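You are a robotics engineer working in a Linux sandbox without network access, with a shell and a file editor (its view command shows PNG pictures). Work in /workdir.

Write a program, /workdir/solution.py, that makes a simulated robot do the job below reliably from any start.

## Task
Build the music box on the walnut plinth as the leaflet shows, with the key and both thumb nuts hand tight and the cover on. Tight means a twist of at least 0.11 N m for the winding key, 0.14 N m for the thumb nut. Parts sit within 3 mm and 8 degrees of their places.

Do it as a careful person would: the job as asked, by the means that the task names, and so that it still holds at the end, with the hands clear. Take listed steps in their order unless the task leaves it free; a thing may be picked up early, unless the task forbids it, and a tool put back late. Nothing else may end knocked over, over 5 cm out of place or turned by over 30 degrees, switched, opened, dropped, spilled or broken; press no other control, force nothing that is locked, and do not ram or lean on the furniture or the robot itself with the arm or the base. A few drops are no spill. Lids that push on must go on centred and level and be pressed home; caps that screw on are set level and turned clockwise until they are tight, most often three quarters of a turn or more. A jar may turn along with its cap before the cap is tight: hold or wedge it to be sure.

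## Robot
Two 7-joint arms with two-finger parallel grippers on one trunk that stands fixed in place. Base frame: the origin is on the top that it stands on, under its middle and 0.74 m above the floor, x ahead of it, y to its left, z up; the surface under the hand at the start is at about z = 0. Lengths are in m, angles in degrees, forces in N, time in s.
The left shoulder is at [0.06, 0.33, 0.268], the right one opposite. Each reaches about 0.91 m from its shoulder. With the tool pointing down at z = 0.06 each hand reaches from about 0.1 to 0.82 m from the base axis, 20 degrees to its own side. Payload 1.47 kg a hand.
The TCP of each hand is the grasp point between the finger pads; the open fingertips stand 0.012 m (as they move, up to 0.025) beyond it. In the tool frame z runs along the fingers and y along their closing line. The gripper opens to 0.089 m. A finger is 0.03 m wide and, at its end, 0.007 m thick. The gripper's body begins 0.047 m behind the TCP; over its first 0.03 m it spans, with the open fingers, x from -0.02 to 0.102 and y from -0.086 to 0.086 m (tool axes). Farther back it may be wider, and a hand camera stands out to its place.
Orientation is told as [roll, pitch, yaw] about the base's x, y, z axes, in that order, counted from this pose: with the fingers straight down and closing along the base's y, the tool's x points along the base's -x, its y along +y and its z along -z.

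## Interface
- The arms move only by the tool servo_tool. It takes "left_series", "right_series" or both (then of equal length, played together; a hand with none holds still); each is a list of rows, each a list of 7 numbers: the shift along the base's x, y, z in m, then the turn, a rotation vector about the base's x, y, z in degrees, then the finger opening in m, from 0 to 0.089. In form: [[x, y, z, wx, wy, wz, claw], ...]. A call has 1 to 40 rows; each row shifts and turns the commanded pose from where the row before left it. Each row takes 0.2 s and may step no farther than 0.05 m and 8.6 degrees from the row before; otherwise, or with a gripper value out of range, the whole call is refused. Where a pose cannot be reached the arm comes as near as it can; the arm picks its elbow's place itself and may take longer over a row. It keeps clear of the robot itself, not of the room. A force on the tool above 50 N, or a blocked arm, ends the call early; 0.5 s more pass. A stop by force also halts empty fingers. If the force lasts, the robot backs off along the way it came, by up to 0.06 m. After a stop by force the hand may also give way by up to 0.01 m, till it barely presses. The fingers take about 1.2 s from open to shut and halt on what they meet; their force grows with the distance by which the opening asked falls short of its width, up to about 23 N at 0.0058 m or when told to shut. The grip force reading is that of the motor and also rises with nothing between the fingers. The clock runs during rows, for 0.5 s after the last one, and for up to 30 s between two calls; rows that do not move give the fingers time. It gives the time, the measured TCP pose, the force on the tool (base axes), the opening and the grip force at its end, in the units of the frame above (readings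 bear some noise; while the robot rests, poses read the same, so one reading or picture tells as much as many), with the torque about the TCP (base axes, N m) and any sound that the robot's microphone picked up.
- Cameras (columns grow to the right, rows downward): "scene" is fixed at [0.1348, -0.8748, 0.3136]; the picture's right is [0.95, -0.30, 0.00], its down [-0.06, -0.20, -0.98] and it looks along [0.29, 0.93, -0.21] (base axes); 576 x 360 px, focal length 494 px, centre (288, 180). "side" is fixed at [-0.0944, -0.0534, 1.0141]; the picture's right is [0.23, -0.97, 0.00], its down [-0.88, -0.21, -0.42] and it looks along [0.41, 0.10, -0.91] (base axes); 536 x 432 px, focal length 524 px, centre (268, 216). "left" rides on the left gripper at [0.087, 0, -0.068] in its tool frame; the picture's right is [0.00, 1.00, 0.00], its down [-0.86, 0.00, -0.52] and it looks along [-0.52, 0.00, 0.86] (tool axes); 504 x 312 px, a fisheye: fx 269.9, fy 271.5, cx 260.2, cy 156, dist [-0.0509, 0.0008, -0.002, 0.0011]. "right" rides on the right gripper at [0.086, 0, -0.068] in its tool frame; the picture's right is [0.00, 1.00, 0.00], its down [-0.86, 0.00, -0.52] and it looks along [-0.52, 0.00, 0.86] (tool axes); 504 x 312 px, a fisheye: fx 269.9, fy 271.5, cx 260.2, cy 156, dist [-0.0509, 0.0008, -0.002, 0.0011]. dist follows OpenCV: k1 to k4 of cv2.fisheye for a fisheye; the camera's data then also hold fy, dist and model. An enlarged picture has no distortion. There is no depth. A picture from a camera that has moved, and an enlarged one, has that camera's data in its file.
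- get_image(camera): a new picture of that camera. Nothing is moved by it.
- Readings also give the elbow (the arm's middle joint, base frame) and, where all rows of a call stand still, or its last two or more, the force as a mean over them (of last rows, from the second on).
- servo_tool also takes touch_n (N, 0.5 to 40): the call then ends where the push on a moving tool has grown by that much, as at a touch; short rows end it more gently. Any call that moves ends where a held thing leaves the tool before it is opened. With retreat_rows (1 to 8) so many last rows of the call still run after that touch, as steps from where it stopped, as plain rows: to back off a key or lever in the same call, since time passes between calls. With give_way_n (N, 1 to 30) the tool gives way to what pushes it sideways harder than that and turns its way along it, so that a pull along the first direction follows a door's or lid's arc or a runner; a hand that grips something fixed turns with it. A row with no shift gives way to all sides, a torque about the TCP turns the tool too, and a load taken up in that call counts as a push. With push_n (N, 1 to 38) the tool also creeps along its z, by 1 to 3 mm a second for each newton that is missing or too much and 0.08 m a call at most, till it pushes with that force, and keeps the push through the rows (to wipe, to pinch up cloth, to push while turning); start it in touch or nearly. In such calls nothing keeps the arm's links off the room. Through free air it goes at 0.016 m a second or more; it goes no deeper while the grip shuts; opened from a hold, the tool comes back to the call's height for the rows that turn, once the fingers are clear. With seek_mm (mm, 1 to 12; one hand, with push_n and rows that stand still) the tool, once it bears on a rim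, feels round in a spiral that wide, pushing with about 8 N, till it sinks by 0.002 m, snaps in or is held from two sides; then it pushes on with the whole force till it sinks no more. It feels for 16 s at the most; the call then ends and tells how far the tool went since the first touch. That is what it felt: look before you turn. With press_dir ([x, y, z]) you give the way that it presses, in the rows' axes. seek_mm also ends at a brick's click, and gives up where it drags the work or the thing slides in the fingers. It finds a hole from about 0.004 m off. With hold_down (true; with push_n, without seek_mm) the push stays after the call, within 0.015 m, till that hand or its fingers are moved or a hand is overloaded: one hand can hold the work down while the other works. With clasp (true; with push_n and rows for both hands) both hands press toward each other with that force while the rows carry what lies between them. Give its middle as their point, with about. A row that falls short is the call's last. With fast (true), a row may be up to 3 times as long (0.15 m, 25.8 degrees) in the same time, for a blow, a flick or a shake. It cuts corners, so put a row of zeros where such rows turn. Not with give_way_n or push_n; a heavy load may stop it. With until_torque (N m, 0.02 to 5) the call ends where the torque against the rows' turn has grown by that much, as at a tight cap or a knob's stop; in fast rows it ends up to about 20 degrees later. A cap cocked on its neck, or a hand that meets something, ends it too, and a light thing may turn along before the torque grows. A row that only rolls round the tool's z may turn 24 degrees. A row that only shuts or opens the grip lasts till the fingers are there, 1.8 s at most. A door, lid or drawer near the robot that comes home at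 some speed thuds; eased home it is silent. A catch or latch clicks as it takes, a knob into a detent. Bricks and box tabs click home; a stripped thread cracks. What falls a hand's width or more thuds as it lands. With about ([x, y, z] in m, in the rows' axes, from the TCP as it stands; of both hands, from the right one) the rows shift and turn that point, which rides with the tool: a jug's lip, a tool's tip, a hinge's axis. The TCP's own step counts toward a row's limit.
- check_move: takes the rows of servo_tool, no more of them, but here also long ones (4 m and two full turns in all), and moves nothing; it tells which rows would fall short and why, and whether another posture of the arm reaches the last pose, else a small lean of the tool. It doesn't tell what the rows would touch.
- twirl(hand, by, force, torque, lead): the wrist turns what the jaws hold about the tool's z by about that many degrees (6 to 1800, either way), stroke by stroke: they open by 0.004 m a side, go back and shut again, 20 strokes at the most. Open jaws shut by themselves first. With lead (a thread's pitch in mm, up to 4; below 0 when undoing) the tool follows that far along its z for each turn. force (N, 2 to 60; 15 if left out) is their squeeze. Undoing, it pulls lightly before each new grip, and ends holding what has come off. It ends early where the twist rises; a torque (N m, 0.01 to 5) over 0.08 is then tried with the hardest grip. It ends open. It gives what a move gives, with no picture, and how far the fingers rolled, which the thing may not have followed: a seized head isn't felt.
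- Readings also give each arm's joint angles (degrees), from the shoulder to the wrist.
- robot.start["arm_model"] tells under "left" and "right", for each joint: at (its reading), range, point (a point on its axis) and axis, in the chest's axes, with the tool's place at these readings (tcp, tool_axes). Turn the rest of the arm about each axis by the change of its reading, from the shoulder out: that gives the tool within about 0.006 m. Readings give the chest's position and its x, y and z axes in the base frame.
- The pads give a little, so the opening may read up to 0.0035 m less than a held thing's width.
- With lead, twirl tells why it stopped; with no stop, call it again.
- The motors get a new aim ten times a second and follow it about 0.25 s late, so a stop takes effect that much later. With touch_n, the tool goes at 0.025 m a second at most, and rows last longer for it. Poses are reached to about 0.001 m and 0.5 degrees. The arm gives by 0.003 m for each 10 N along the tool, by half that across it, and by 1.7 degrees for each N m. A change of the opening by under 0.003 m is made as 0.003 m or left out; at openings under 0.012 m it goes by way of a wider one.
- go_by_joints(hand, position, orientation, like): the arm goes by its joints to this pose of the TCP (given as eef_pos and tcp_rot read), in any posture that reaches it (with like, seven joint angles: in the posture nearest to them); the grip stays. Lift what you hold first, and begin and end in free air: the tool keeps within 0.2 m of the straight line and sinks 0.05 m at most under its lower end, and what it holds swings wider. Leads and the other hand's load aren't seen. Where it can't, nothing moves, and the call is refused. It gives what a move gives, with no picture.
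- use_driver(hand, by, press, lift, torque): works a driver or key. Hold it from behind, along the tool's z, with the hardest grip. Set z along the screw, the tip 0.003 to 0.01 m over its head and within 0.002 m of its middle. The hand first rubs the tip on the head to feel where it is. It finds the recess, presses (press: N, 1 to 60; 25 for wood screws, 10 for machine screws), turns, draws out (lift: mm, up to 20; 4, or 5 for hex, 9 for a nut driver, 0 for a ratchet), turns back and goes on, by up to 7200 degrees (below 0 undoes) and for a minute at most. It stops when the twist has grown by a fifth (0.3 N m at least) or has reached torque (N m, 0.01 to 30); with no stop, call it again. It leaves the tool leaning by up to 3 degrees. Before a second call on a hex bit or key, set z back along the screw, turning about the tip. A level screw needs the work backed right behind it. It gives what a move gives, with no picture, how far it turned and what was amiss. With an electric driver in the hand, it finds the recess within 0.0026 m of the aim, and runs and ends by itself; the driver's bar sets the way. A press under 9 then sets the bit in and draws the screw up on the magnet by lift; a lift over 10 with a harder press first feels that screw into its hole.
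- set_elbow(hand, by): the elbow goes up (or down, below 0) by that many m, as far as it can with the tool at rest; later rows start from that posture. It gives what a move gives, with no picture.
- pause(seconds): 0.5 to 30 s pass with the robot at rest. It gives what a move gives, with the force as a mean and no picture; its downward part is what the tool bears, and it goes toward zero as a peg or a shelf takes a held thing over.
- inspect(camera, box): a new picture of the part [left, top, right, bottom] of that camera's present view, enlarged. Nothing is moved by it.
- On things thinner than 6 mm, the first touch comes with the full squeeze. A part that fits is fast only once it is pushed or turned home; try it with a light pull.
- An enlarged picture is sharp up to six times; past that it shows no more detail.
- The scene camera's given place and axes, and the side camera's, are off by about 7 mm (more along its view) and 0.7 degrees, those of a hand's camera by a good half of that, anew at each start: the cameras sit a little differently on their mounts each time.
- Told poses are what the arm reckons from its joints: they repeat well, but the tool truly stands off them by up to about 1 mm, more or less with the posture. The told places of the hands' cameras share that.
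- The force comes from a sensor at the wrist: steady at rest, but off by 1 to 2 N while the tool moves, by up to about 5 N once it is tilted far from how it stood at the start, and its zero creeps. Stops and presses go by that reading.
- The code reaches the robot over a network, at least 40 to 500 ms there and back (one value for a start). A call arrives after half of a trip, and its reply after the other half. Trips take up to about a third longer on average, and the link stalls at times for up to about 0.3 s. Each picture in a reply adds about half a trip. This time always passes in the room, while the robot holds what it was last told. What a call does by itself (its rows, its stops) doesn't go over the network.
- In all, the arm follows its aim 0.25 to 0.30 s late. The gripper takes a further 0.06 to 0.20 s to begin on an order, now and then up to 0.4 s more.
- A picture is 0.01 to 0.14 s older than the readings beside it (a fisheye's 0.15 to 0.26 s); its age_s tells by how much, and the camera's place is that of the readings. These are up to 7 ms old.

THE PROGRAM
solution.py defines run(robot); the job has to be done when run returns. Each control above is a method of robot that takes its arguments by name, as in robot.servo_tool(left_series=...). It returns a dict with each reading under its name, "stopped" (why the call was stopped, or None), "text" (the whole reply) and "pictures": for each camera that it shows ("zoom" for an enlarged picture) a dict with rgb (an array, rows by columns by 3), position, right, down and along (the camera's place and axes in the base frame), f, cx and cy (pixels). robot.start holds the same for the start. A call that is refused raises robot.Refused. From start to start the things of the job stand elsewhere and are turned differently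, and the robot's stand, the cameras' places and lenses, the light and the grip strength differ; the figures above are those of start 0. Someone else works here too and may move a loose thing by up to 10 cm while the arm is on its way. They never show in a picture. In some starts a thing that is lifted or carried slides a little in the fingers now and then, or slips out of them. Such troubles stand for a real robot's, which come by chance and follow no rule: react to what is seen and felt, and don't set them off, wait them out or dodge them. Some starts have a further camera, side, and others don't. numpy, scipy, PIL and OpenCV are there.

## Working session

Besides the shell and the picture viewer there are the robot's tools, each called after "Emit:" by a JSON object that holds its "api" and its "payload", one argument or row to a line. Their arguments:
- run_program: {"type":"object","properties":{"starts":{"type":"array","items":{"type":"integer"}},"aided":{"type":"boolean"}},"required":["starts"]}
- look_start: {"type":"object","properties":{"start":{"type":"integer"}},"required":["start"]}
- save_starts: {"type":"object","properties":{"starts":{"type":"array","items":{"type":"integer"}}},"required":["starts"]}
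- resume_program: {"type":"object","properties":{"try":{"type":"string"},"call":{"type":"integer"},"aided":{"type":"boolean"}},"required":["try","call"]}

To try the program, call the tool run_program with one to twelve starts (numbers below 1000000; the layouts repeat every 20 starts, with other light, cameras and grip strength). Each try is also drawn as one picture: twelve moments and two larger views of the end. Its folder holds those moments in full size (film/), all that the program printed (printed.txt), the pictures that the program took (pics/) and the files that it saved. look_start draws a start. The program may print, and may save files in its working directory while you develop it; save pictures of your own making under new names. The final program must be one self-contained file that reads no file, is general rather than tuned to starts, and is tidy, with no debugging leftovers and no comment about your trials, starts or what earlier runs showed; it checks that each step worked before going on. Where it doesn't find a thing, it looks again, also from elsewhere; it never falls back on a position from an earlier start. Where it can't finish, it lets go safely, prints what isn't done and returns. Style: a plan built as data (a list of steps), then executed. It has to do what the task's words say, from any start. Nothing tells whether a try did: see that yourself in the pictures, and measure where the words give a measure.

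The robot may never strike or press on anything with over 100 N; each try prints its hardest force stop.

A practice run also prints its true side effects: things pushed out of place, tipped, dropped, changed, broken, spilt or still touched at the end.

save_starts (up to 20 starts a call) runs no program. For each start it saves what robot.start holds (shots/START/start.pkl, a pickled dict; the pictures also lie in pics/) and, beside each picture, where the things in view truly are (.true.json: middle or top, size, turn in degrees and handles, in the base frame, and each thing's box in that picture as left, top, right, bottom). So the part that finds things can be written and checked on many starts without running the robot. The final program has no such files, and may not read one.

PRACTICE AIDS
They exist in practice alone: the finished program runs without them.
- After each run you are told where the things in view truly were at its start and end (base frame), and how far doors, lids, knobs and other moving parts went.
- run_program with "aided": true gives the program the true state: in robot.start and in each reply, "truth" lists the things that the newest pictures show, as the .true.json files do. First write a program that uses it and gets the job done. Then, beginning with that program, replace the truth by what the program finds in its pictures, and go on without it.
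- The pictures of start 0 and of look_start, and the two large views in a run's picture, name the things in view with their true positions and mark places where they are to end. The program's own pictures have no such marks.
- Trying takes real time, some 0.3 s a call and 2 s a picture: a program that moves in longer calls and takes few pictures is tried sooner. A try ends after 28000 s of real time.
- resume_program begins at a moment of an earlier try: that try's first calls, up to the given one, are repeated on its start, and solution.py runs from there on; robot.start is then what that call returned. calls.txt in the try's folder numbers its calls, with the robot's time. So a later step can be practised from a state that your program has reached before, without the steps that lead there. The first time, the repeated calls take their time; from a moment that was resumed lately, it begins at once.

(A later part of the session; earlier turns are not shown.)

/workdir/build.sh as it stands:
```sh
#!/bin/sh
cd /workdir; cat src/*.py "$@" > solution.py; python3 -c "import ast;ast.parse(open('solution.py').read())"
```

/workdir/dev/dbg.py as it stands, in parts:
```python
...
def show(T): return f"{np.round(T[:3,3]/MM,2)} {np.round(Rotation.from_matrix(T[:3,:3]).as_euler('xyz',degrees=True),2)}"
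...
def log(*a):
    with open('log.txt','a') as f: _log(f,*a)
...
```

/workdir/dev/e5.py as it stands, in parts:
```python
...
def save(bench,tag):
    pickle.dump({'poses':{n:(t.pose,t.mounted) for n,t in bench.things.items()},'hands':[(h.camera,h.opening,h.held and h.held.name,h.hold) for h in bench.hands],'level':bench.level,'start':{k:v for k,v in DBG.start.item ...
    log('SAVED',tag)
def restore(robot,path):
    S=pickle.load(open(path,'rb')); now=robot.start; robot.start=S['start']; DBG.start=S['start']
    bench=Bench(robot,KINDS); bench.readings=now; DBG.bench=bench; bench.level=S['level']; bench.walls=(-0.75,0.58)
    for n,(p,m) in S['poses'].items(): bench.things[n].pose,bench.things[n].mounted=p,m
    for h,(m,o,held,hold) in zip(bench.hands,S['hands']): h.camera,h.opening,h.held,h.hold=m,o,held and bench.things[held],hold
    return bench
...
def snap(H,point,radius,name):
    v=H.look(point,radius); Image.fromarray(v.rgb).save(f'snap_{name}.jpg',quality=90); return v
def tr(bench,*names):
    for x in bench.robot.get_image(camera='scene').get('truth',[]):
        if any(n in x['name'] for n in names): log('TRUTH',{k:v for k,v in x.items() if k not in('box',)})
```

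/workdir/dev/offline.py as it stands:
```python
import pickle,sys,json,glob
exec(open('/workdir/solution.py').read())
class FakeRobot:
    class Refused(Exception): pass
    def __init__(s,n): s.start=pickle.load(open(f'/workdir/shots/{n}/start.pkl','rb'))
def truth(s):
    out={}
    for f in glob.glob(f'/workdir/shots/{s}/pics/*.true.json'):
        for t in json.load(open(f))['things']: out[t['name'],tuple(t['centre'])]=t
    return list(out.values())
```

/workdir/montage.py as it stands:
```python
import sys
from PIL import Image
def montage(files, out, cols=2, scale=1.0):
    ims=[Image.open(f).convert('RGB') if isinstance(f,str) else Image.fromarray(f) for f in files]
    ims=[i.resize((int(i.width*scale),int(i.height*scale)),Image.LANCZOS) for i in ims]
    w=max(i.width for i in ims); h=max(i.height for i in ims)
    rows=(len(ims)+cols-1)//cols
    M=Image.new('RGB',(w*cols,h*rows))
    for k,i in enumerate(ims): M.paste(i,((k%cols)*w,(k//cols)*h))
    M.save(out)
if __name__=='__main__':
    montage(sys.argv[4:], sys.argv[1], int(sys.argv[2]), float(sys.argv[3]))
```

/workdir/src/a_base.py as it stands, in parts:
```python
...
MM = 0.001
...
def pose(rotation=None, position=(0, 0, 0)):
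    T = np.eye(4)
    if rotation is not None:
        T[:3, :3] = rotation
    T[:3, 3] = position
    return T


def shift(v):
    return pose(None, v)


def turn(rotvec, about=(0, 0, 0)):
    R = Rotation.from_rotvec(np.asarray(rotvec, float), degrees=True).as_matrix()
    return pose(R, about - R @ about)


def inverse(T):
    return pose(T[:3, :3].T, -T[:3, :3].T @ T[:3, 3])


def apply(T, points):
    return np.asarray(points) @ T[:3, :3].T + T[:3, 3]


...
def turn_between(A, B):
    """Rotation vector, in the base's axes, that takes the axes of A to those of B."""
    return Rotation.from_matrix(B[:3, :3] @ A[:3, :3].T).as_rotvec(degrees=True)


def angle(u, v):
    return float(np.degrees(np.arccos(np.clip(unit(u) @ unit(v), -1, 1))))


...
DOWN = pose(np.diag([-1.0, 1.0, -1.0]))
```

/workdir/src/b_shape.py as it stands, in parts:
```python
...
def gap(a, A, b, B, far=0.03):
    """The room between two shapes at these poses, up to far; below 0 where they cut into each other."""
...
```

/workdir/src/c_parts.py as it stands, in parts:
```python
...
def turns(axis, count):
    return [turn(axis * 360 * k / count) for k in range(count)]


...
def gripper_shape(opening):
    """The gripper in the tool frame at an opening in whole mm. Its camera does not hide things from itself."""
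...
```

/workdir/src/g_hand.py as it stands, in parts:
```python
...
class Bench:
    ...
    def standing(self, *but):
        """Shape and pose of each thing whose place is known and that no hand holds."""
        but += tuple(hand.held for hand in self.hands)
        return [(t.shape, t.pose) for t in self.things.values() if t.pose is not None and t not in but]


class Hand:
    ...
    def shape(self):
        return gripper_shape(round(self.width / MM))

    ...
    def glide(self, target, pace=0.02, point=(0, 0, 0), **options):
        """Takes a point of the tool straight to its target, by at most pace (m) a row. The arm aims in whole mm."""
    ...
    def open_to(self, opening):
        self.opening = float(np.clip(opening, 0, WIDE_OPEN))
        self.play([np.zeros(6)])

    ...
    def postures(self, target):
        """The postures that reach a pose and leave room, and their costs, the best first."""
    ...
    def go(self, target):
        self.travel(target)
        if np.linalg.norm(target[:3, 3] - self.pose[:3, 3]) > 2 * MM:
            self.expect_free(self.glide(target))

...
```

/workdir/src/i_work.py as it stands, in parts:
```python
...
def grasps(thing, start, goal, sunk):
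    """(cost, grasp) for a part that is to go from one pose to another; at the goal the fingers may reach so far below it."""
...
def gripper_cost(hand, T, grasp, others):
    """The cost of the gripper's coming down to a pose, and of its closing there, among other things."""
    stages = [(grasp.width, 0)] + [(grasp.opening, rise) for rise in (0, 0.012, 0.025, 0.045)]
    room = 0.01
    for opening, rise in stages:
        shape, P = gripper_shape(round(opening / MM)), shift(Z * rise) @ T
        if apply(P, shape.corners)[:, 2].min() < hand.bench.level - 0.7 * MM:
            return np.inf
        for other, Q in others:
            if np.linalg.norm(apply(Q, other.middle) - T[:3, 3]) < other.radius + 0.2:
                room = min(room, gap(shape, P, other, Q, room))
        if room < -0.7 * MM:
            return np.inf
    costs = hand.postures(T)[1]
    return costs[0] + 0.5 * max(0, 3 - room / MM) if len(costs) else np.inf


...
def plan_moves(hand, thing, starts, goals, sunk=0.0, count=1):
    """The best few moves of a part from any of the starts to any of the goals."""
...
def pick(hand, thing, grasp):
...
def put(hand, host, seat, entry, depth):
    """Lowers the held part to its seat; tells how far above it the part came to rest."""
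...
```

```bash
cd /workdir && tail -n +12 runs/017_start15/log.txt | cut -c1-230; python3 montage.py pics/t.png 4 0.8 $(ls runs/017_start15/fit*.jpg | tail -7) runs/017_start15/snap*.jpg
```

```text
[  17  196.3    21] FIT 4 key [392.63 103.15   7.86] [105.11  -0.39 -14.85] moved [-0.2  -0.59 -0.63] [ 0.01 -0.4   0.15] score 0.73
[  17  196.3    21] study True
[  17  196.3    21] direct 0
[  17  196.3    24] second 13.553456364689314 [420.    50.     8.94] [105.   0.   0.] [ 0.   24.84 20.17] [180.   52.5  90. ] [308.37  33.31  51.12] [ -0.24   0.15 -59.71]
[  17  196.3    24] first 6.771025334199875 [ 0.   20.83 11.92] [  0. -75.  90.]
[  18  201.9    27] servo l 1 [0. 0. 0. 0. 0. 0.]  -> [393.7  83.6  99.7] [0.0, 0.0, 120.1] F [0.0, -0.1, 0.3] Tz 0.01 w 43.7 q [ 35   1   2 139   0  40 -23] room 166 
[  19  203.9    28] go_by l    -> [387.9  86.4  68.3] [-0.4, -0.1, 75.2] F [-0.2, -0.1, 0.4] Tz 0.01 w 43.7 q [ 33   5   4 142  -1  34 -68] room 134 
[  20  205.8    29] servo l 5 [  0.   0. -18.   0.   0.   0.] {'touch_n': 6} -> [387.9  86.7  50.8] [-0.4, -0.1, 75.3] F [0.4, -0.1, 0.4] Tz 0.01 w 43.7 q [ 33   7   4 142  -1  30 -67] room 117 
[  22  207.2    31] FIT 5 key [392.66 103.06   7.95] [105.11  -0.22 -15.07] moved [-0.02 -0.07  0.09] [ 0.04  0.16 -0.22] score 0.79
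[  23  209.9    32] servo l 6 [  0.   0. -22.   0.   0.   0.] {'touch_n': 6} -> [388.4  87.   29. ] [-0.4, -0.1, 75.3] F [0.1, -0.1, 0.1] Tz 0.0 w 43.7 q [ 33  11   4 142  -2  26 -67] room 95 
[  25  211.2    34] FIT 6 key [392.61 103.09   8.09] [105.26  -0.13 -15.18] moved [-0.07  0.05  0.11] [ 0.17  0.04 -0.11] score 0.78
[  26  212.9    35] servo l 1 [ 0.    0.    0.    0.32  0.19 -0.48]  -> [388.5  86.9  29.1] [-0.4, -0.6, 74.8] F [0.0, 0.0, 0.1] Tz 0.01 w 43.7 q [ 33  11   3 142  -3  27 -66] room 96 
[  27  214.8    36] servo l 5 [ 0.  0. -4.  0.  0.  0.] {'touch_n': 4.0} -> [388.5  86.7  25.5] [-0.3, -0.5, 74.8] F [0.2, -0.1, 0.0] Tz 0.01 w 43.7 q [ 33  12   3 142  -3  26 -66] room 93 
[  28  216.5    37] servo l 1 [0. 0. 0. 0. 0. 0.]  -> [388.2  86.5  25.2] [-0.1, -0.4, 74.8] F [0.6, -0.8, 2.2] Tz 0.02 w 33.9 q [ 33  12   4 142  -3  26 -66] room 92 
[  29  218.6    39] servo l 6 [ 0.  0. 20.  0.  0.  0.]  -> [388.6  86.9  45.2] [-0.1, -0.5, 74.8] F [-0.1, -0.2, -0.2] Tz 0.0 w 33.9 q [ 33   8   4 142  -2  30 -67] room 112 
[  31  220.0    41] FIT 7 key [393.08 103.5   27.97] [105.95  -0.29 -15.39] moved [ 0.14 -0.08 -0.06] [ 0.53 -0.31 -0.21] score 0.78
[  32  222.1    43] servo l 3 [ 0.  0. 26.  0.  0.  0.]  -> [388.1  87.3  70.7] [-0.1, -0.5, 74.8] F [0.2, 0.1, -0.4] Tz 0.0 w 33.9 q [ 32   4   4 141  -2  35 -67] room 137 
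[  33  223.5    44] go_by l    -> [420.4  33.2  70.3] [0.3, 0.3, 90.3] F [0.0, 0.0, -0.2] Tz 0.01 w 33.9 q [ 35  14   4 129  -1  38 -50] room 137 
[  35  224.9    47] FIT 8 key [420.02  50.43  53.  ] [104.81   0.26   0.06] moved [ 0.01  0.02 -0.07] [-0.34  0.15  0.05] score 0.77
[  36  228.5    50] servo l 11 [  0.   0. -40.   0.   0.   0.] {'touch_n': 6} -> [420.   33.3  30.1] [0.3, 0.3, 90.2] F [0.1, -0.2, 0.1] Tz 0.01 w 33.9 q [ 38  19   1 129   0  32 -50] room 97 
[  37  232.0    54] servo l 13 [ 0.  0. -6.  0.  0.  0.] {'touch_n': 2.5} -> [420.   33.2  25.3] [0.3, 0.3, 90.2] F [-0.1, -0.2, 0.7] Tz 0.0 w 33.9 q [ 38  20   1 129   0  31 -50] room 92 
[  38  233.3    55] servo l 1 [0. 0. 0. 0. 0. 0.]  -> [420.1  33.6  24.3] [0.3, 0.3, 90.2] F [0.1, -0.1, 0.2] Tz 0.0 w 43.1 q [ 38  20   1 129   0  31 -50] room 90 
[  39  235.8    56] servo l 8 [ 0.  0. 50.  0.  0.  0.]  -> [420.2  33.1  74.8] [0.3, 0.3, 90.2] F [-0.2, -0.2, -0.1] Tz 0.0 w 43.1 q [ 38  13   2 129   0  38 -50] room 141 
[  40  237.4    58] go_by l    -> [417.8  28.7  99.2] [0.1, -0.1, 90.2] F [0.0, 0.0, -0.1] Tz 0.0 w 43.1 q [ 38  10   2 127  -1  43 -49] room 166 
[  43  243.2    64] go_by l    -> [430.   43.   99.5] [0.0, -0.1, -149.9] F [-0.2, -0.2, 0.0] Tz 0.0 w 43.1 q [ 41  10  -3 127   1  42  67] room 157 
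[  45  244.6    65] FIT 9 key [420.24  49.93   7.61] [104.38   0.77  -0.52] moved [ 0.18 -0.22 -0.21] [-0.43  0.51 -0.57] score 0.68
[  45  244.6    65] study True
[  45  244.6    65] SAVED movedTraceback (most recent call last):
  File "/workdir/montage.py", line 12, in <module>
    montage(sys.argv[4:], sys.argv[1], int(sys.argv[2]), float(sys.argv[3]))
    ~~~~~~~^^^^^^^^^^^^^^^^^^^^^^^^^^^^^^^^^^^^^^^^^^^^^^^^^^^^^^^^^^^^^^^^^
  File "/workdir/montage.py", line 4, in montage
    ims=[Image.open(f).convert('RGB') if isinstance(f,str) else Image.fromarray(f) for f in files]
         ~~~~~~~~~~^^^
    fp = builtins.open(filename, "rb")
FileNotFoundError: [Errno 2] No such file or directory: 'runs/017_start15/snap*.jpg'
```

```bash
cd /workdir && ./build.sh dev/dbg.py dev/e5.py && cat > dev/c8.py <<'E'
exec(open('/workdir/dev/offline.py').read())
r=FakeRobot(15); now=dict(r.start)
bench=restore(r,'/workdir/runs/017_start15/state_moved.pkl'); L,R=bench.hands; T=bench.things
now['right_joint angles']=[-10,-48,2,144,2,84,151]; bench.readings=now
t=T['winding key']; host=T['bedplate']; others=bench.standing(t)
goal=host.pose@shift(np.array((-54,8,28))*MM); goals=[goal@w for w in turns(Z,24)]
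for c,g in grasps(t,t.pose,goal,0.02):
    a=gripper_cost(L,t.pose@g.tool,g,others); b=[gripper_cost(L,G@g.tool,g,others) for G in goals]
    P=t.pose@g.tool
    print('%.1f'%c,show(g.tool),'cam','down' if P[2,0]<0 else 'up','tilt %.0f'%angle(P[:3,2],-Z),'pick %.1f'%a,'place',np.round(b,0)[np.isfinite(b)], 'minz %.1f'%(apply(P,gripper_shape(44).corners)[:,2].min()/MM),len(L.chain.postures(P)))
print(bench.level)
E
time python3 dev/c8.py
```

```text
15.8 [ 0.   25.12 12.84] [180.  75.  90.] cam up tilt 29 pick inf place [] minz 0.1 78
15.7 [ 0.   24.55 10.62] [180.  75.  90.] cam up tilt 29 pick inf place [] minz 0.1 78
14.7 [ 0.   25.21 13.87] [180.   67.5  90. ] cam up tilt 37 pick inf place [] minz -0.0 78
13.6 [ 0.   25.38 17.14] [180.  60.  90.] cam up tilt 44 pick inf place [4. 2. 0. 1. 1. 4. 5. 2. 3. 2.] minz -0.1 78
12.6 [ 0.   25.03 20.32] [180.   52.5  90. ] cam up tilt 52 pick inf place [1. 0. 0. 1. 1. 1. 1. 2. 2. 1. 1. 4. 0. 1. 1.] minz -0.3 78
12.5 [ 0.   24.15 23.27] [180.  45.  90.] cam up tilt 59 pick inf place [2. 0. 0. 0. 1. 1. 1. 1. 2. 2. 1. 1. 2. 2. 0. 1. 1.] minz -0.4 78
12.3 [ 0.   22.72 25.75] [180.   37.5  90. ] cam up tilt 67 pick inf place [1. 0. 0. 0. 0. 1. 1. 1. 1. 2. 1. 1. 1. 1. 0. 0. 1.] minz -0.6 78
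11.8 [ 0.   20.61 27.19] [180.  30.  90.] cam up tilt 74 pick inf place [1. 0. 0. 0. 0. 0. 1. 1. 1. 1. 1. 1. 1. 0. 2. 2. 2. 0. 0. 1. 2. 2.] minz -13.2 78
11.8 [ 0.   20.61 27.19] [180. -30. -90.] cam down tilt 74 pick inf place [1. 0. 0. 0. 0. 0. 1. 1. 1. 1. 1. 1. 1. 0. 2. 2. 2. 0. 0. 2. 2. 2.] minz -61.4 78
12.3 [ 0.   22.72 25.75] [180.  -37.5 -90. ] cam down tilt 67 pick inf place [1. 0. 0. 0. 0. 1. 1. 1. 1. 2. 1. 1. 1. 1. 0. 0. 2.] minz -43.8 78
12.5 [ 0.   24.15 23.27] [180. -45. -90.] cam down tilt 59 pick inf place [2. 0. 0. 0. 1. 1. 1. 1. 2. 2. 1. 1. 2. 2. 0. 1. 2.] minz -26.0 78
12.6 [ 0.   25.03 20.32] [180.  -52.5 -90. ] cam down tilt 52 pick inf place [1. 0. 0. 1. 1. 1. 1. 2. 3. 1. 1. 4. 1. 2. 2.] minz -10.6 78
13.6 [ 0.   25.38 17.14] [180. -60. -90.] cam down tilt 44 pick inf place [4. 2. 0. 1. 1. 1. 2. 5. 5. 2. 3. 2. 2. 2.] minz -0.1 78
14.7 [ 0.   25.21 13.87] [180.  -67.5 -90. ] cam down tilt 37 pick inf place [4. 3. 1. 2. 2. 4. 6. 4. 5. 3. 3.] minz -0.0 78
15.8 [ 0.   25.12 12.84] [180. -75. -90.] cam down tilt 29 pick inf place [4. 3. 4. 4. 5. 5. 6. 5. 4.] minz 0.1 78
15.7 [ 0.   24.55 10.62] [180. -75. -90.] cam down tilt 29 pick inf place [5. 3. 4. 4. 5. 6. 5. 5.] minz 0.1 78
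0.0005395174446469378
real	0m9.211s
user	0m16.954s
sys	0m0.198s
```

```bash
cd /workdir && tail -2 runs/017_start15/calls.txt; sed -i 's/hand.bench.level - 0.7 \* MM/hand.bench.level - 2.5 * MM/' src/i_work.py && cat > dev/r1.py <<'E'
def run(robot):
    bench=restore(robot,'/workdir/runs/017_start15/state_moved.pkl'); L,R=bench.hands; T=bench.things; bench.level=-0.0005
    t=T['winding key']; host=T['bedplate']
    goal=host.pose@shift(np.array((-54,8,28))*MM); goals=[goal@w for w in turns(Z,24)]
    m=plan_moves(L,t,[t.pose],goals,0.02)
    m=m[0]; g=m.grasp; goal=m.goal
    log('plan',m.cost,show(g.tool),show(goal))
    pick(L,t,g); log('hold',show(L.hold),'planned',show(inverse(g.tool)))
    save(bench,'keyheld')
    seat=inverse(host.pose)@goal@shift(Z*-0.006)
    log('put',put(L,host,seat,0.008,0.006)/MM)
    snap(L,apply(L.pose@L.hold,t.shape.middle),0.035,'on'); tr(bench,'key')
    save(bench,'keyon')
    t.pose=L.pose@L.hold; L.open_to(g.opening); L.held=None
    snap(L,t.middle,0.035,'free'); tr(bench,'key')
    L.glide(shift(Z*0.04)@L.pose,8*MM)
    snap(L,t.middle,0.035,'free2'); tr(bench,'key')
    save(bench,'keyfree')
E
./build.sh dev/dbg.py dev/e5.py dev/r1.py
```

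```text
153 244.6 s pause
154 244.9 s inspect
```

Emit:
{"api": "resume_program", "payload": {
  "try": "017_start15",
  "call": 154,
  "aided": true
}}

```text
start 15: the program crashed; ended at 270 s after 16 calls; force stops 0; side effects: none; picture: runs/018_start15/film.png
truly, at the start (base frame, m): walnut plinth middle [0.3, -0.02, 0.03], turned -90.0 degrees; bedplate middle [0.373, 0.22, 0.032], turned -90.0 degrees; spring barrel middle [0.301, 0.199, 0.016], turned -13.0 degrees; pinned cylinder middle [0.322, -0.24, 0.024], turned -87.0 degrees; fan governor middle [0.163, 0.196, 0.017], turned -13.0 degrees; steel comb middle [0.329, -0.343, 0.021], turned -87.0 degrees; clear cover middle [0.409, -0.28, 0.047], turned -87.0 degrees; winding key middle [0.39, 0.093, 0.005], turned -15.0 degrees; thumb nut middle [0.353, -0.147, 0.009], turned 67.0 degrees; thumb nut middle [0.264, -0.329, 0.017], turned -87.0 degrees; movement board middle [0.325, 0.22, 0.009], turned -90.0 degrees; music box leaflet middle [0.59, 0.0, 0.133], turned -88.0 degrees; cover board middle [0.347, -0.284, 0.016], turned -87.0 degrees; pen pot middle [0.65, 0.48, 0.049], turned -70.0 degrees
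truly, at the end (base frame, m): walnut plinth middle [0.3, -0.02, 0.03], turned -90.0 degrees; bedplate middle [0.301, -0.021, 0.039], turned -90.0 degrees; spring barrel middle [0.309, 0.033, 0.038], turned -28.0 degrees; pinned cylinder middle [0.322, -0.24, 0.024], turned -87.0 degrees; fan governor middle [0.163, 0.196, 0.017], turned -13.0 degrees; steel comb middle [0.329, -0.343, 0.021], turned -87.0 degrees; clear cover middle [0.409, -0.28, 0.047], turned -87.0 degrees; winding key middle [0.41, 0.033, 0.005], turned -45.0 degrees; thumb nut middle [0.353, -0.147, 0.009], turned 67.0 degrees; thumb nut middle [0.264, -0.329, 0.017], turned -87.0 degrees; music box leaflet middle [0.59, 0.0, 0.133], turned -88.0 degrees; movement board middle [0.325, 0.22, 0.009], turned -90.0 degrees; cover board middle [0.347, -0.284, 0.016], turned -87.0 degrees
Traceback (most recent call last):
  File "solution.py", line 1206, in run
    log('put',put(L,host,seat,0.008,0.006)/MM)
              ~~~^^^^^^^^^^^^^^^^^^^^^^^^^
  File "solution.py", line 1073, in put
    hand.travel(shift(Z * entry) @ host.pose @ seat @ inverse(hand.hold), 0.02)
    ~~~~~~~~~~~^^^^^^^^^^^^^^^^^^^^^^^^^^^^^^^^^^^^^^^^^^^^^^^^^^^^^^^^^^^^^^^^
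  File "solution.py", line 805, in travel
    self.expect_free(self.glide(begin))
    ~~~~~~~~~~~~~~~~^^^^^^^^^^^^^^^^^^^
  File "solution.py", line 822, in expect_free
    raise Trouble(f'the {self.name} arm was stopped: {stopped}')
<run_path>.Trouble: the left arm was stopped: stopped in row 6 (left hand): the held thing left the tool; the commanded pose is now the measured one
```

```bash
cd /workdir && cat runs/018_start15/log.txt | cut -c1-230; python3 montage.py pics/t.png 4 0.8 $(ls runs/018_start15/*.jpg)
```

```text
[   0  244.9    53] plan 13.620116389793697 [ 0.   25.03 20.32] [180.   52.5  90. ] [308.37  33.31  51.12] [ -0.24   0.15 -59.71]
[   1  247.5    54] servo l 1 [0. 0. 0. 0. 0. 0.]  -> [429.8  43.1  99.5] [0.0, -0.1, -150.0] F [0.0, -0.2, 0.2] Tz 0.0 w 43.1 q [ 41  10  -3 127   1  42  67] room 157 
[   2  250.3    56] go_by l    -> [420.2  24.2  71.6] [-1.4, 52.1, -91.7] F [-0.1, -0.1, -0.5] Tz 0.0 w 43.1 q [ 54  46   1  83 -28  97 152] room 76 
[   3  252.2    58] servo l 5 [  0.   0. -20.   0.   0.   0.] {'touch_n': 6} -> [420.4  24.   52. ] [-1.5, 52.0, -91.8] F [0.1, -0.1, 0.1] Tz 0.02 w 42.8 q [ 54  48   0  82 -28  95 153] room 56 
[   5  253.6    59] FIT 1 key [420.12  50.33   7.65] [104.43   0.81  -0.75] moved [-0.16  0.4   0.04] [ 0.05  0.04 -0.23] score 0.71
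[   6  256.2    61] servo l 6 [  0.   1. -21.   0.   0.   0.] {'touch_n': 6} -> [420.3  25.2  30.9] [-1.5, 52.0, -91.8] F [0.2, -0.2, 0.3] Tz 0.03 w 43.1 q [ 54  50   0  82 -28  93 154] room 54 
[   8  257.6    62] FIT 2 key [420.11  50.29   7.73] [104.49   0.82  -0.87] moved [-0.03 -0.04  0.07] [ 0.07  0.01 -0.12] score 0.71
[   9  259.2    63] servo l 1 [ 0. -1.  0.  0.  0.  0.]  -> [420.   24.1  30.8] [-1.5, 52.0, -91.8] F [0.1, -0.3, 0.1] Tz 0.02 w 43.1 q [ 54  51   0  82 -28  93 154] room 55 
[  10  261.2    64] servo l 5 [ 0.  0. -4.  0.  0.  0.] {'touch_n': 4.0} -> [420.   24.   27.6] [-1.5, 52.0, -91.8] F [-0.3, -0.3, 0.1] Tz -0.02 w 43.1 q [ 54  51   0  82 -28  93 154] room 52 
[  11  262.3    65] servo l 1 [ 0.  0. -1.  0.  0.  0.]  -> [420.   24.2  26.8] [-1.4, 52.0, -91.7] F [-0.8, 0.0, 2.6] Tz 0.0 w 42.8 q [ 54  51   0  82 -28  93 154] room 52 
[  12  263.8    66] servo l 1 [0. 0. 0. 0. 0. 0.]  -> [420.8  23.4  27.3] [-0.9, 52.0, -91.2] F [1.1, -0.3, 3.3] Tz -0.04 w 33.9 q [ 54  51   0  82 -28  93 154] room 53 
[  13  265.9    68] servo l 6 [ 0.  0. 20.  0.  0.  0.]  -> [420.3  23.7  46. ] [-1.0, 52.1, -91.4] F [-0.1, -0.3, 0.1] Tz -0.01 w 33.9 q [ 54  49   0  82 -27  94 153] room 54 
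[  15  267.3    70] FIT 3 key [420.04  50.69  25.75] [102.04   0.87  -0.09] moved [ 0.57 -0.02 -0.11] [-2.46  0.01  0.94] score 0.74
[  15  267.3    70] hold [ 0.72 -0.34 33.67] [-129.98   -0.57   89.88] planned [ 0.88  0.   32.23] [-127.5    0.    90. ]
[  15  267.3    70] SAVED keyheld
[  16  269.9    73] servo l 6 [ 0.  0. 82.  0.  0.  0.]  -> [420.   24.7 128. ] [-1.0, 52.0, -91.4] F [-0.2, -0.2, 0.2] Tz -0.01 w 0.0 q [ 55  41   0  82 -27 102 150] room 121 stopped in row 6 (left hand): the held thing left the 
```

View /workdir/pics/t.png

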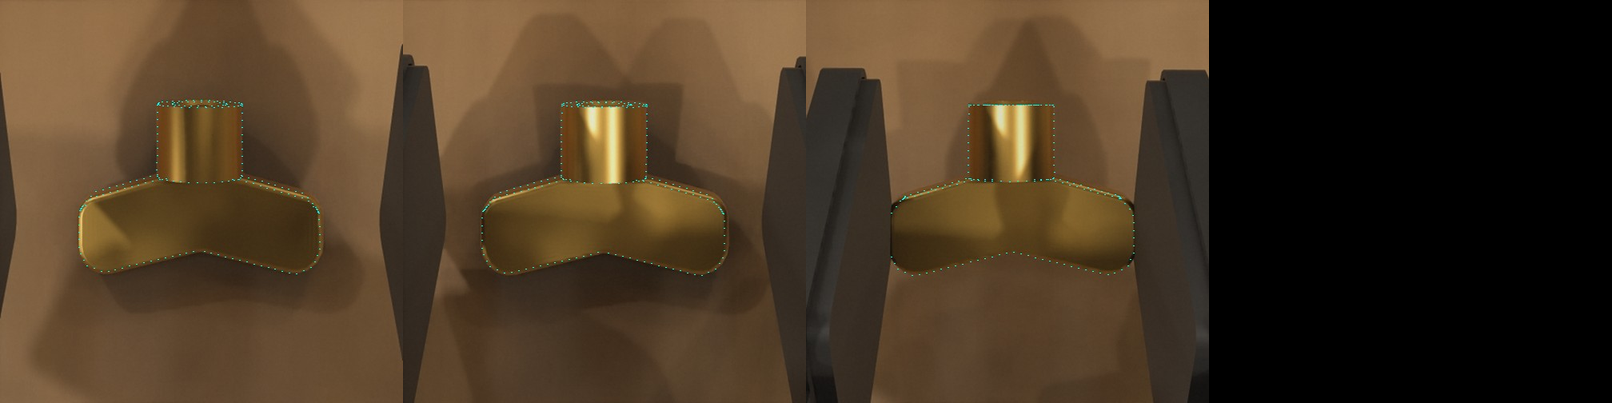

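```bash
cd /workdir && grep -h "servo l 1 \[0. 0. 0. 0. 0. 0.\]" runs/012_start15/printed.txt runs/013_start15/printed.txt runs/011_start15/printed.txt | cut -c1-170; ls runs/018_start15/film | head -20; ls start0/pics pics | head -60
```

```text
[  32   53.3    40] servo l 1 [0. 0. 0. 0. 0. 0.]  -> [401.7 236.3 162.3] [-0.2, 0.0, -149.8] F [0.1, 0.2, 0.1] Tz -0.01 w 68.0 q [ 15 -17   0 146   0  51  46] room 113 
[  42   68.6    51] servo l 1 [0. 0. 0. 0. 0. 0.]  -> [371.2 217.4  39.5] [0.4, 0.0, -89.8] F [-1.4, 0.5, 3.0] Tz -0.05 w 58.0 q [ 17  -3   3 158   0  25 110] room 110 
[  62  101.9    92] servo l 1 [0. 0. 0. 0. 0. 0.]  -> [300.5 -23.2  46.9] [0.4, 0.1, -89.6] F [-0.3, 0.0, 0.1] Tz 0.01 w 68.0 q [ 44  11  12 138  -5  31 150] room 104 
[  75  124.1   111] servo l 1 [0. 0. 0. 0. 0. 0.]  -> [311.3 199.1 108.6] [-0.2, 0.1, -179.9] F [0.1, 0.1, 0.2] Tz 0.0 w 42.8 q [ 27 -26   0 163   0  43  28] room 91 
[  86  140.9   122] servo l 1 [0. 0. 0. 0. 0. 0.]  -> [301.6 199.   37.6] [-0.8, 0.1, 107.8] F [0.6, 0.1, 0.4] Tz 0.0 w 32.8 q [ 28 -13   0 169  -1  23 -42] room 96 
[ 105  167.5   151] servo l 1 [0. 0. 0. 0. 0. 0.]  -> [307.6  33.   74.6] [-1.3, 0.5, 90.8] F [0.1, 0.0, 0.0] Tz 0.01 w 42.8 q [ 50   0   1 147  -1  33 -38] room 132 
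00_171s.png
01_181s.png
02_190s.png
03_190s.png
04_202s.png
05_213s.png
06_225s.png
07_237s.png
08_250s.png
09_250s.png
10_264s.png
11_270s.png
pics:
t.png

start0/pics:
000_left.json
000_left.png
000_right.json
000_right.png
000_scene.json
000_scene.png
000_side.json
000_side.png
```

```bash
cd /workdir && cat > dev/r4.py <<'E'
def rows_to(H,T):
    sw=turn_between(H.pose,T); mv=T[:3,3]-H.pose[:3,3]
    return [[*map(float,mv),*map(float,sw),H.opening]]
def run(robot):
    bench=restore(robot,'/workdir/runs/017_start15/state_moved.pkl'); L,R=bench.hands; T=bench.things; bench.level=-0.0005
    P=np.array([0.33,0,0.2])
    L.open_to(0.012); R.open_to(0.015)
    TL=shift(P)@turn(X*-45)@turn(Z*90)@DOWN@shift(Z*-0.020)
    TR=shift(P)@turn(X*45)@turn(Z*0)@DOWN@shift(Z*-0.020-0.03*Z)
    log(show(TL),show(TR))
    L.go(TL)
    R.go(TR@shift(Z*-0.05))
    for d in(0.03,0.02,0.01,0.01,0.005,0.003):
        rows=rows_to(R,R.pose@shift(Z*d))
        log(robot.check_move(right_series=rows)['text'][:400])
        R.glide(R.pose@shift(Z*d),2*MM,touch_n=3)
        log('gap',gap(L.shape,L.pose,R.shape,R.pose)/MM)
    snap(R,P,0.06,'h')
    Image.fromarray(robot.get_image(camera='scene')['pictures']['scene']['rgb']).save('scene.jpg')
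E
./build.sh dev/dbg.py dev/e5.py dev/r4.py
```

```text
(no output)
```

Emit:
{"api": "resume_program", "payload": {
  "try": "017_start15",
  "call": 154,
  "aided": true
}}

```text
start 15: the program crashed; ended at 254 s after 3 calls; force stops 0; side effects: none; picture: runs/019_start15/film.png
truly, at the start (base frame, m): walnut plinth middle [0.3, -0.02, 0.03], turned -90.0 degrees; bedplate middle [0.373, 0.22, 0.032], turned -90.0 degrees; spring barrel middle [0.301, 0.199, 0.016], turned -13.0 degrees; pinned cylinder middle [0.322, -0.24, 0.024], turned -87.0 degrees; fan governor middle [0.163, 0.196, 0.017], turned -13.0 degrees; steel comb middle [0.329, -0.343, 0.021], turned -87.0 degrees; clear cover middle [0.409, -0.28, 0.047], turned -87.0 degrees; winding key middle [0.39, 0.093, 0.005], turned -15.0 degrees; thumb nut middle [0.353, -0.147, 0.009], turned 67.0 degrees; thumb nut middle [0.264, -0.329, 0.017], turned -87.0 degrees; movement board middle [0.325, 0.22, 0.009], turned -90.0 degrees; music box leaflet middle [0.59, 0.0, 0.133], turned -88.0 degrees; cover board middle [0.347, -0.284, 0.016], turned -87.0 degrees; pen pot middle [0.65, 0.48, 0.049], turned -70.0 degrees
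truly, at the end (base frame, m): walnut plinth middle [0.3, -0.02, 0.03], turned -90.0 degrees; bedplate middle [0.301, -0.021, 0.039], turned -90.0 degrees; spring barrel middle [0.309, 0.033, 0.038], turned -28.0 degrees; pinned cylinder middle [0.322, -0.24, 0.024], turned -87.0 degrees; fan governor middle [0.163, 0.196, 0.017], turned -13.0 degrees; steel comb middle [0.329, -0.343, 0.021], turned -87.0 degrees; clear cover middle [0.409, -0.28, 0.047], turned -87.0 degrees; winding key middle [0.42, 0.039, 0.005], turned 0.0 degrees; thumb nut middle [0.353, -0.147, 0.009], turned 67.0 degrees; thumb nut middle [0.264, -0.329, 0.017], turned -87.0 degrees; music box leaflet middle [0.59, 0.0, 0.133], turned -88.0 degrees; movement board middle [0.325, 0.22, 0.009], turned -90.0 degrees; cover board middle [0.347, -0.284, 0.016], turned -87.0 degrees
Traceback (most recent call last):
  File "solution.py", line 1207, in run
    R.go(TR@shift(Z*-0.05))
    ~~~~^^^^^^^^^^^^^^^^^^^
  File "solution.py", line 825, in go
    self.travel(target)
    ~~~~~~~~~~~^^^^^^^^
  File "solution.py", line 808, in travel
    raise NoWay(f'the {self.name} arm finds no free way')
<run_path>.NoWay: the right arm finds no free way
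```

```bash
cd /workdir && cat runs/019_start15/log.txt | cut -c1-330; python3 montage.py pics/t.png 4 1 $(ls runs/019_start15/*.jpg)
```

```text
[   1  246.8     1] servo l 1 [0. 0. 0. 0. 0. 0.]  -> [429.8  43.1  99.4] [0.0, -0.1, -150.0] F [0.1, -0.3, -0.1] Tz 0.0 w 12.0 q [ 41  10  -3 127   1  42  67] room 157 
[   2  248.9     2] servo r 1 [0. 0. 0. 0. 0. 0.]  -> [ 299.6 -360.4  300.1] [-0.1, 0.1, 19.9] F [0.1, -0.4, -0.2] Tz 0.01 w 14.8 q [ -6 -48   0 144   0  84 154] room 122 
[   2  248.9     2] [330.    14.14 214.14] [-180.  -45.  -90.] [330.   -35.36 235.36] [135.   0. 180.]
[   3  253.3     5] go_by l    -> [329.7  14.5 213.5] [-0.2, 44.9, 89.7] F [0.1, 0.0, 0.2] Tz -0.02 w 12.0 q [  38  -23    0  153   64   38 -101] room 97 ls: cannot access 'runs/019_start15/*.jpg': No such file or directory
Traceback (most recent call last):
  File "/workdir/montage.py", line 12, in <module>
    montage(sys.argv[4:], sys.argv[1], int(sys.argv[2]), float(sys.argv[3]))
    ~~~~~~~^^^^^^^^^^^^^^^^^^^^^^^^^^^^^^^^^^^^^^^^^^^^^^^^^^^^^^^^^^^^^^^^^
  File "/workdir/montage.py", line 6, in montage
    w=max(i.width for i in ims); h=max(i.height for i in ims)
ValueError: max() iterable argument is empty
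```

```bash
cd /workdir && sed -i 's/R.go(TR@shift(Z\*-0.05))/R.go(TR@shift(Z*-0.12)); R.glide(TR@shift(Z*-0.05))/' dev/r4.py && ./build.sh dev/dbg.py dev/e5.py dev/r4.py
```

```text
(no output)
```

Emit:
{"api": "resume_program", "payload": {
  "try": "017_start15",
  "call": 154,
  "aided": true
}}

```text
start 15: the program ran to its end; ended at 281 s after 20 calls; force stops 0; side effects: none; picture: runs/020_start15/film.png
truly, at the start (base frame, m): walnut plinth middle [0.3, -0.02, 0.03], turned -90.0 degrees; bedplate middle [0.373, 0.22, 0.032], turned -90.0 degrees; spring barrel middle [0.301, 0.199, 0.016], turned -13.0 degrees; pinned cylinder middle [0.322, -0.24, 0.024], turned -87.0 degrees; fan governor middle [0.163, 0.196, 0.017], turned -13.0 degrees; steel comb middle [0.329, -0.343, 0.021], turned -87.0 degrees; clear cover middle [0.409, -0.28, 0.047], turned -87.0 degrees; winding key middle [0.39, 0.093, 0.005], turned -15.0 degrees; thumb nut middle [0.353, -0.147, 0.009], turned 67.0 degrees; thumb nut middle [0.264, -0.329, 0.017], turned -87.0 degrees; movement board middle [0.325, 0.22, 0.009], turned -90.0 degrees; music box leaflet middle [0.59, 0.0, 0.133], turned -88.0 degrees; cover board middle [0.347, -0.284, 0.016], turned -87.0 degrees; pen pot middle [0.65, 0.48, 0.049], turned -70.0 degrees
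truly, at the end (base frame, m): walnut plinth middle [0.3, -0.02, 0.03], turned -90.0 degrees; bedplate middle [0.301, -0.021, 0.039], turned -90.0 degrees; spring barrel middle [0.309, 0.033, 0.038], turned -28.0 degrees; pinned cylinder middle [0.322, -0.24, 0.024], turned -87.0 degrees; fan governor middle [0.163, 0.196, 0.017], turned -13.0 degrees; steel comb middle [0.329, -0.343, 0.021], turned -87.0 degrees; clear cover middle [0.409, -0.28, 0.047], turned -87.0 degrees; winding key middle [0.42, 0.039, 0.005], turned 0.0 degrees; thumb nut middle [0.353, -0.147, 0.009], turned 67.0 degrees; thumb nut middle [0.264, -0.329, 0.017], turned -87.0 degrees; music box leaflet middle [0.59, 0.0, 0.133], turned -88.0 degrees; movement board middle [0.325, 0.22, 0.009], turned -90.0 degrees; cover board middle [0.347, -0.284, 0.016], turned -87.0 degrees
```

```bash
cd /workdir && cat runs/020_start15/log.txt | cut -c1-330; python3 montage.py pics/t.png 4 1 $(ls runs/020_start15/*.jpg)
```

```text
[   1  246.8     1] servo l 1 [0. 0. 0. 0. 0. 0.]  -> [429.8  43.1  99.4] [0.0, -0.1, -150.0] F [0.1, -0.3, -0.1] Tz 0.0 w 12.0 q [ 41  10  -3 127   1  42  67] room 157 
[   2  248.9     2] servo r 1 [0. 0. 0. 0. 0. 0.]  -> [ 299.6 -360.4  300.1] [-0.1, 0.1, 19.9] F [0.1, -0.5, -0.2] Tz 0.01 w 14.8 q [ -6 -48   0 144   0  84 154] room 122 
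[   2  248.9     2] [330.    14.14 214.14] [-180.  -45.  -90.] [330.   -35.36 235.36] [135.   0. 180.]
[   3  253.3     5] go_by l    -> [329.7  14.5 213.5] [-0.2, 44.9, 89.7] F [0.1, 0.0, 0.2] Tz -0.02 w 12.0 q [  38  -23    0  153   64   38 -101] room 97 
[   4  260.3     9] go_by r    -> [ 329.9 -120.5  320.1] [44.9, 0.0, -0.2] F [0.1, -0.1, -0.1] Tz 0.03 w 14.8 q [  70  -61  -43  152   -2   51 -144] room 57 
[   5  262.2    10] servo r 5 [  0.  50. -49.   0.   0.   0.]  -> [329.9 -70.3 271.8] [44.9, 0.1, -0.2] F [0.1, -0.4, -0.1] Tz 0.04 w 14.8 q [  78  -53  -47  156   -1   36 -144] room 2 
[   5  262.2    11] every row is in reach
[   6  266.7    13] servo r 16 [  0.  21. -21.   0.   0.   0.] {'touch_n': 3} -> [330.2 -49.3 250.3] [44.9, 0.1, -0.2] F [0.3, -0.5, -0.2] Tz 0.06 w 14.8 q [  82  -49  -50  158    0   29 -145] room -4 
[   6  266.7    13] gap 27.69904589976399
[   6  266.7    13] every row is in reach
[   7  270.1    15] servo r 11 [  0.  14. -14.   0.   0.   0.] {'touch_n': 3} -> [329.5 -35.4 236. ] [44.9, 0.0, -0.2] F [0.2, -0.4, -0.2] Tz 0.04 w 14.8 q [  86  -46  -53  158    1   24 -146] room -12 
[   7  270.1    15] gap 10.690543346661391
[   7  270.1    15] every row is in reach
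[   8  272.6    17] servo r 6 [ 0.  7. -7.  0.  0.  0.] {'touch_n': 3} -> [329.7 -28.6 229.4] [44.9, 0.1, -0.1] F [-0.2, -0.4, -0.3] Tz 0.0 w 14.8 q [  89  -45  -54  158    2   22 -146] room -16 
[   8  272.6    17] gap 1.208975347930491
[   8  272.6    17] every row is in reach
[   9  274.6    18] servo r 6 [ 0.  7. -7.  0.  0.  0.] {'touch_n': 3} -> [330.6 -26.3 227.4] [45.0, 0.1, -0.2] F [-0.3, -0.8, -0.4] Tz -0.01 w 14.8 q [  90  -44  -55  158    2   22 -147] room -17 stopped in row 4 (right hand): the force on the tool changed by as muc
[   9  274.6    18] gap -0.3712522144367486
[   9  274.6    18] every row is in reach
[  10  276.4    20] servo r 4 [ 0.  4. -4.  0.  0.  0.] {'touch_n': 3} -> [330.3 -24.8 226.1] [45.0, 0.0, -0.2] F [-0.2, -1.3, -0.1] Tz -0.01 w 14.8 q [  90  -44  -55  158    2   21 -147] room -17 stopped in row 3 (right hand): the force on the tool changed by as muc
[  10  276.4    20] gap -0.7094541390141907
[  10  276.4    20] every row is in reach
[  11  278.5    21] servo r 2 [ 0.  2. -2.  0.  0.  0.] {'touch_n': 3} -> [329.9 -24.3 225.2] [45.0, 0.1, -0.2] F [0.1, -1.0, -0.1] Tz 0.02 w 14.8 q [  90  -44  -55  158    2   21 -147] room -17 stopped in row 2 (right hand): the force on the tool changed by as muc
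[  11  278.5    21] gap -0.5822677161216455
```

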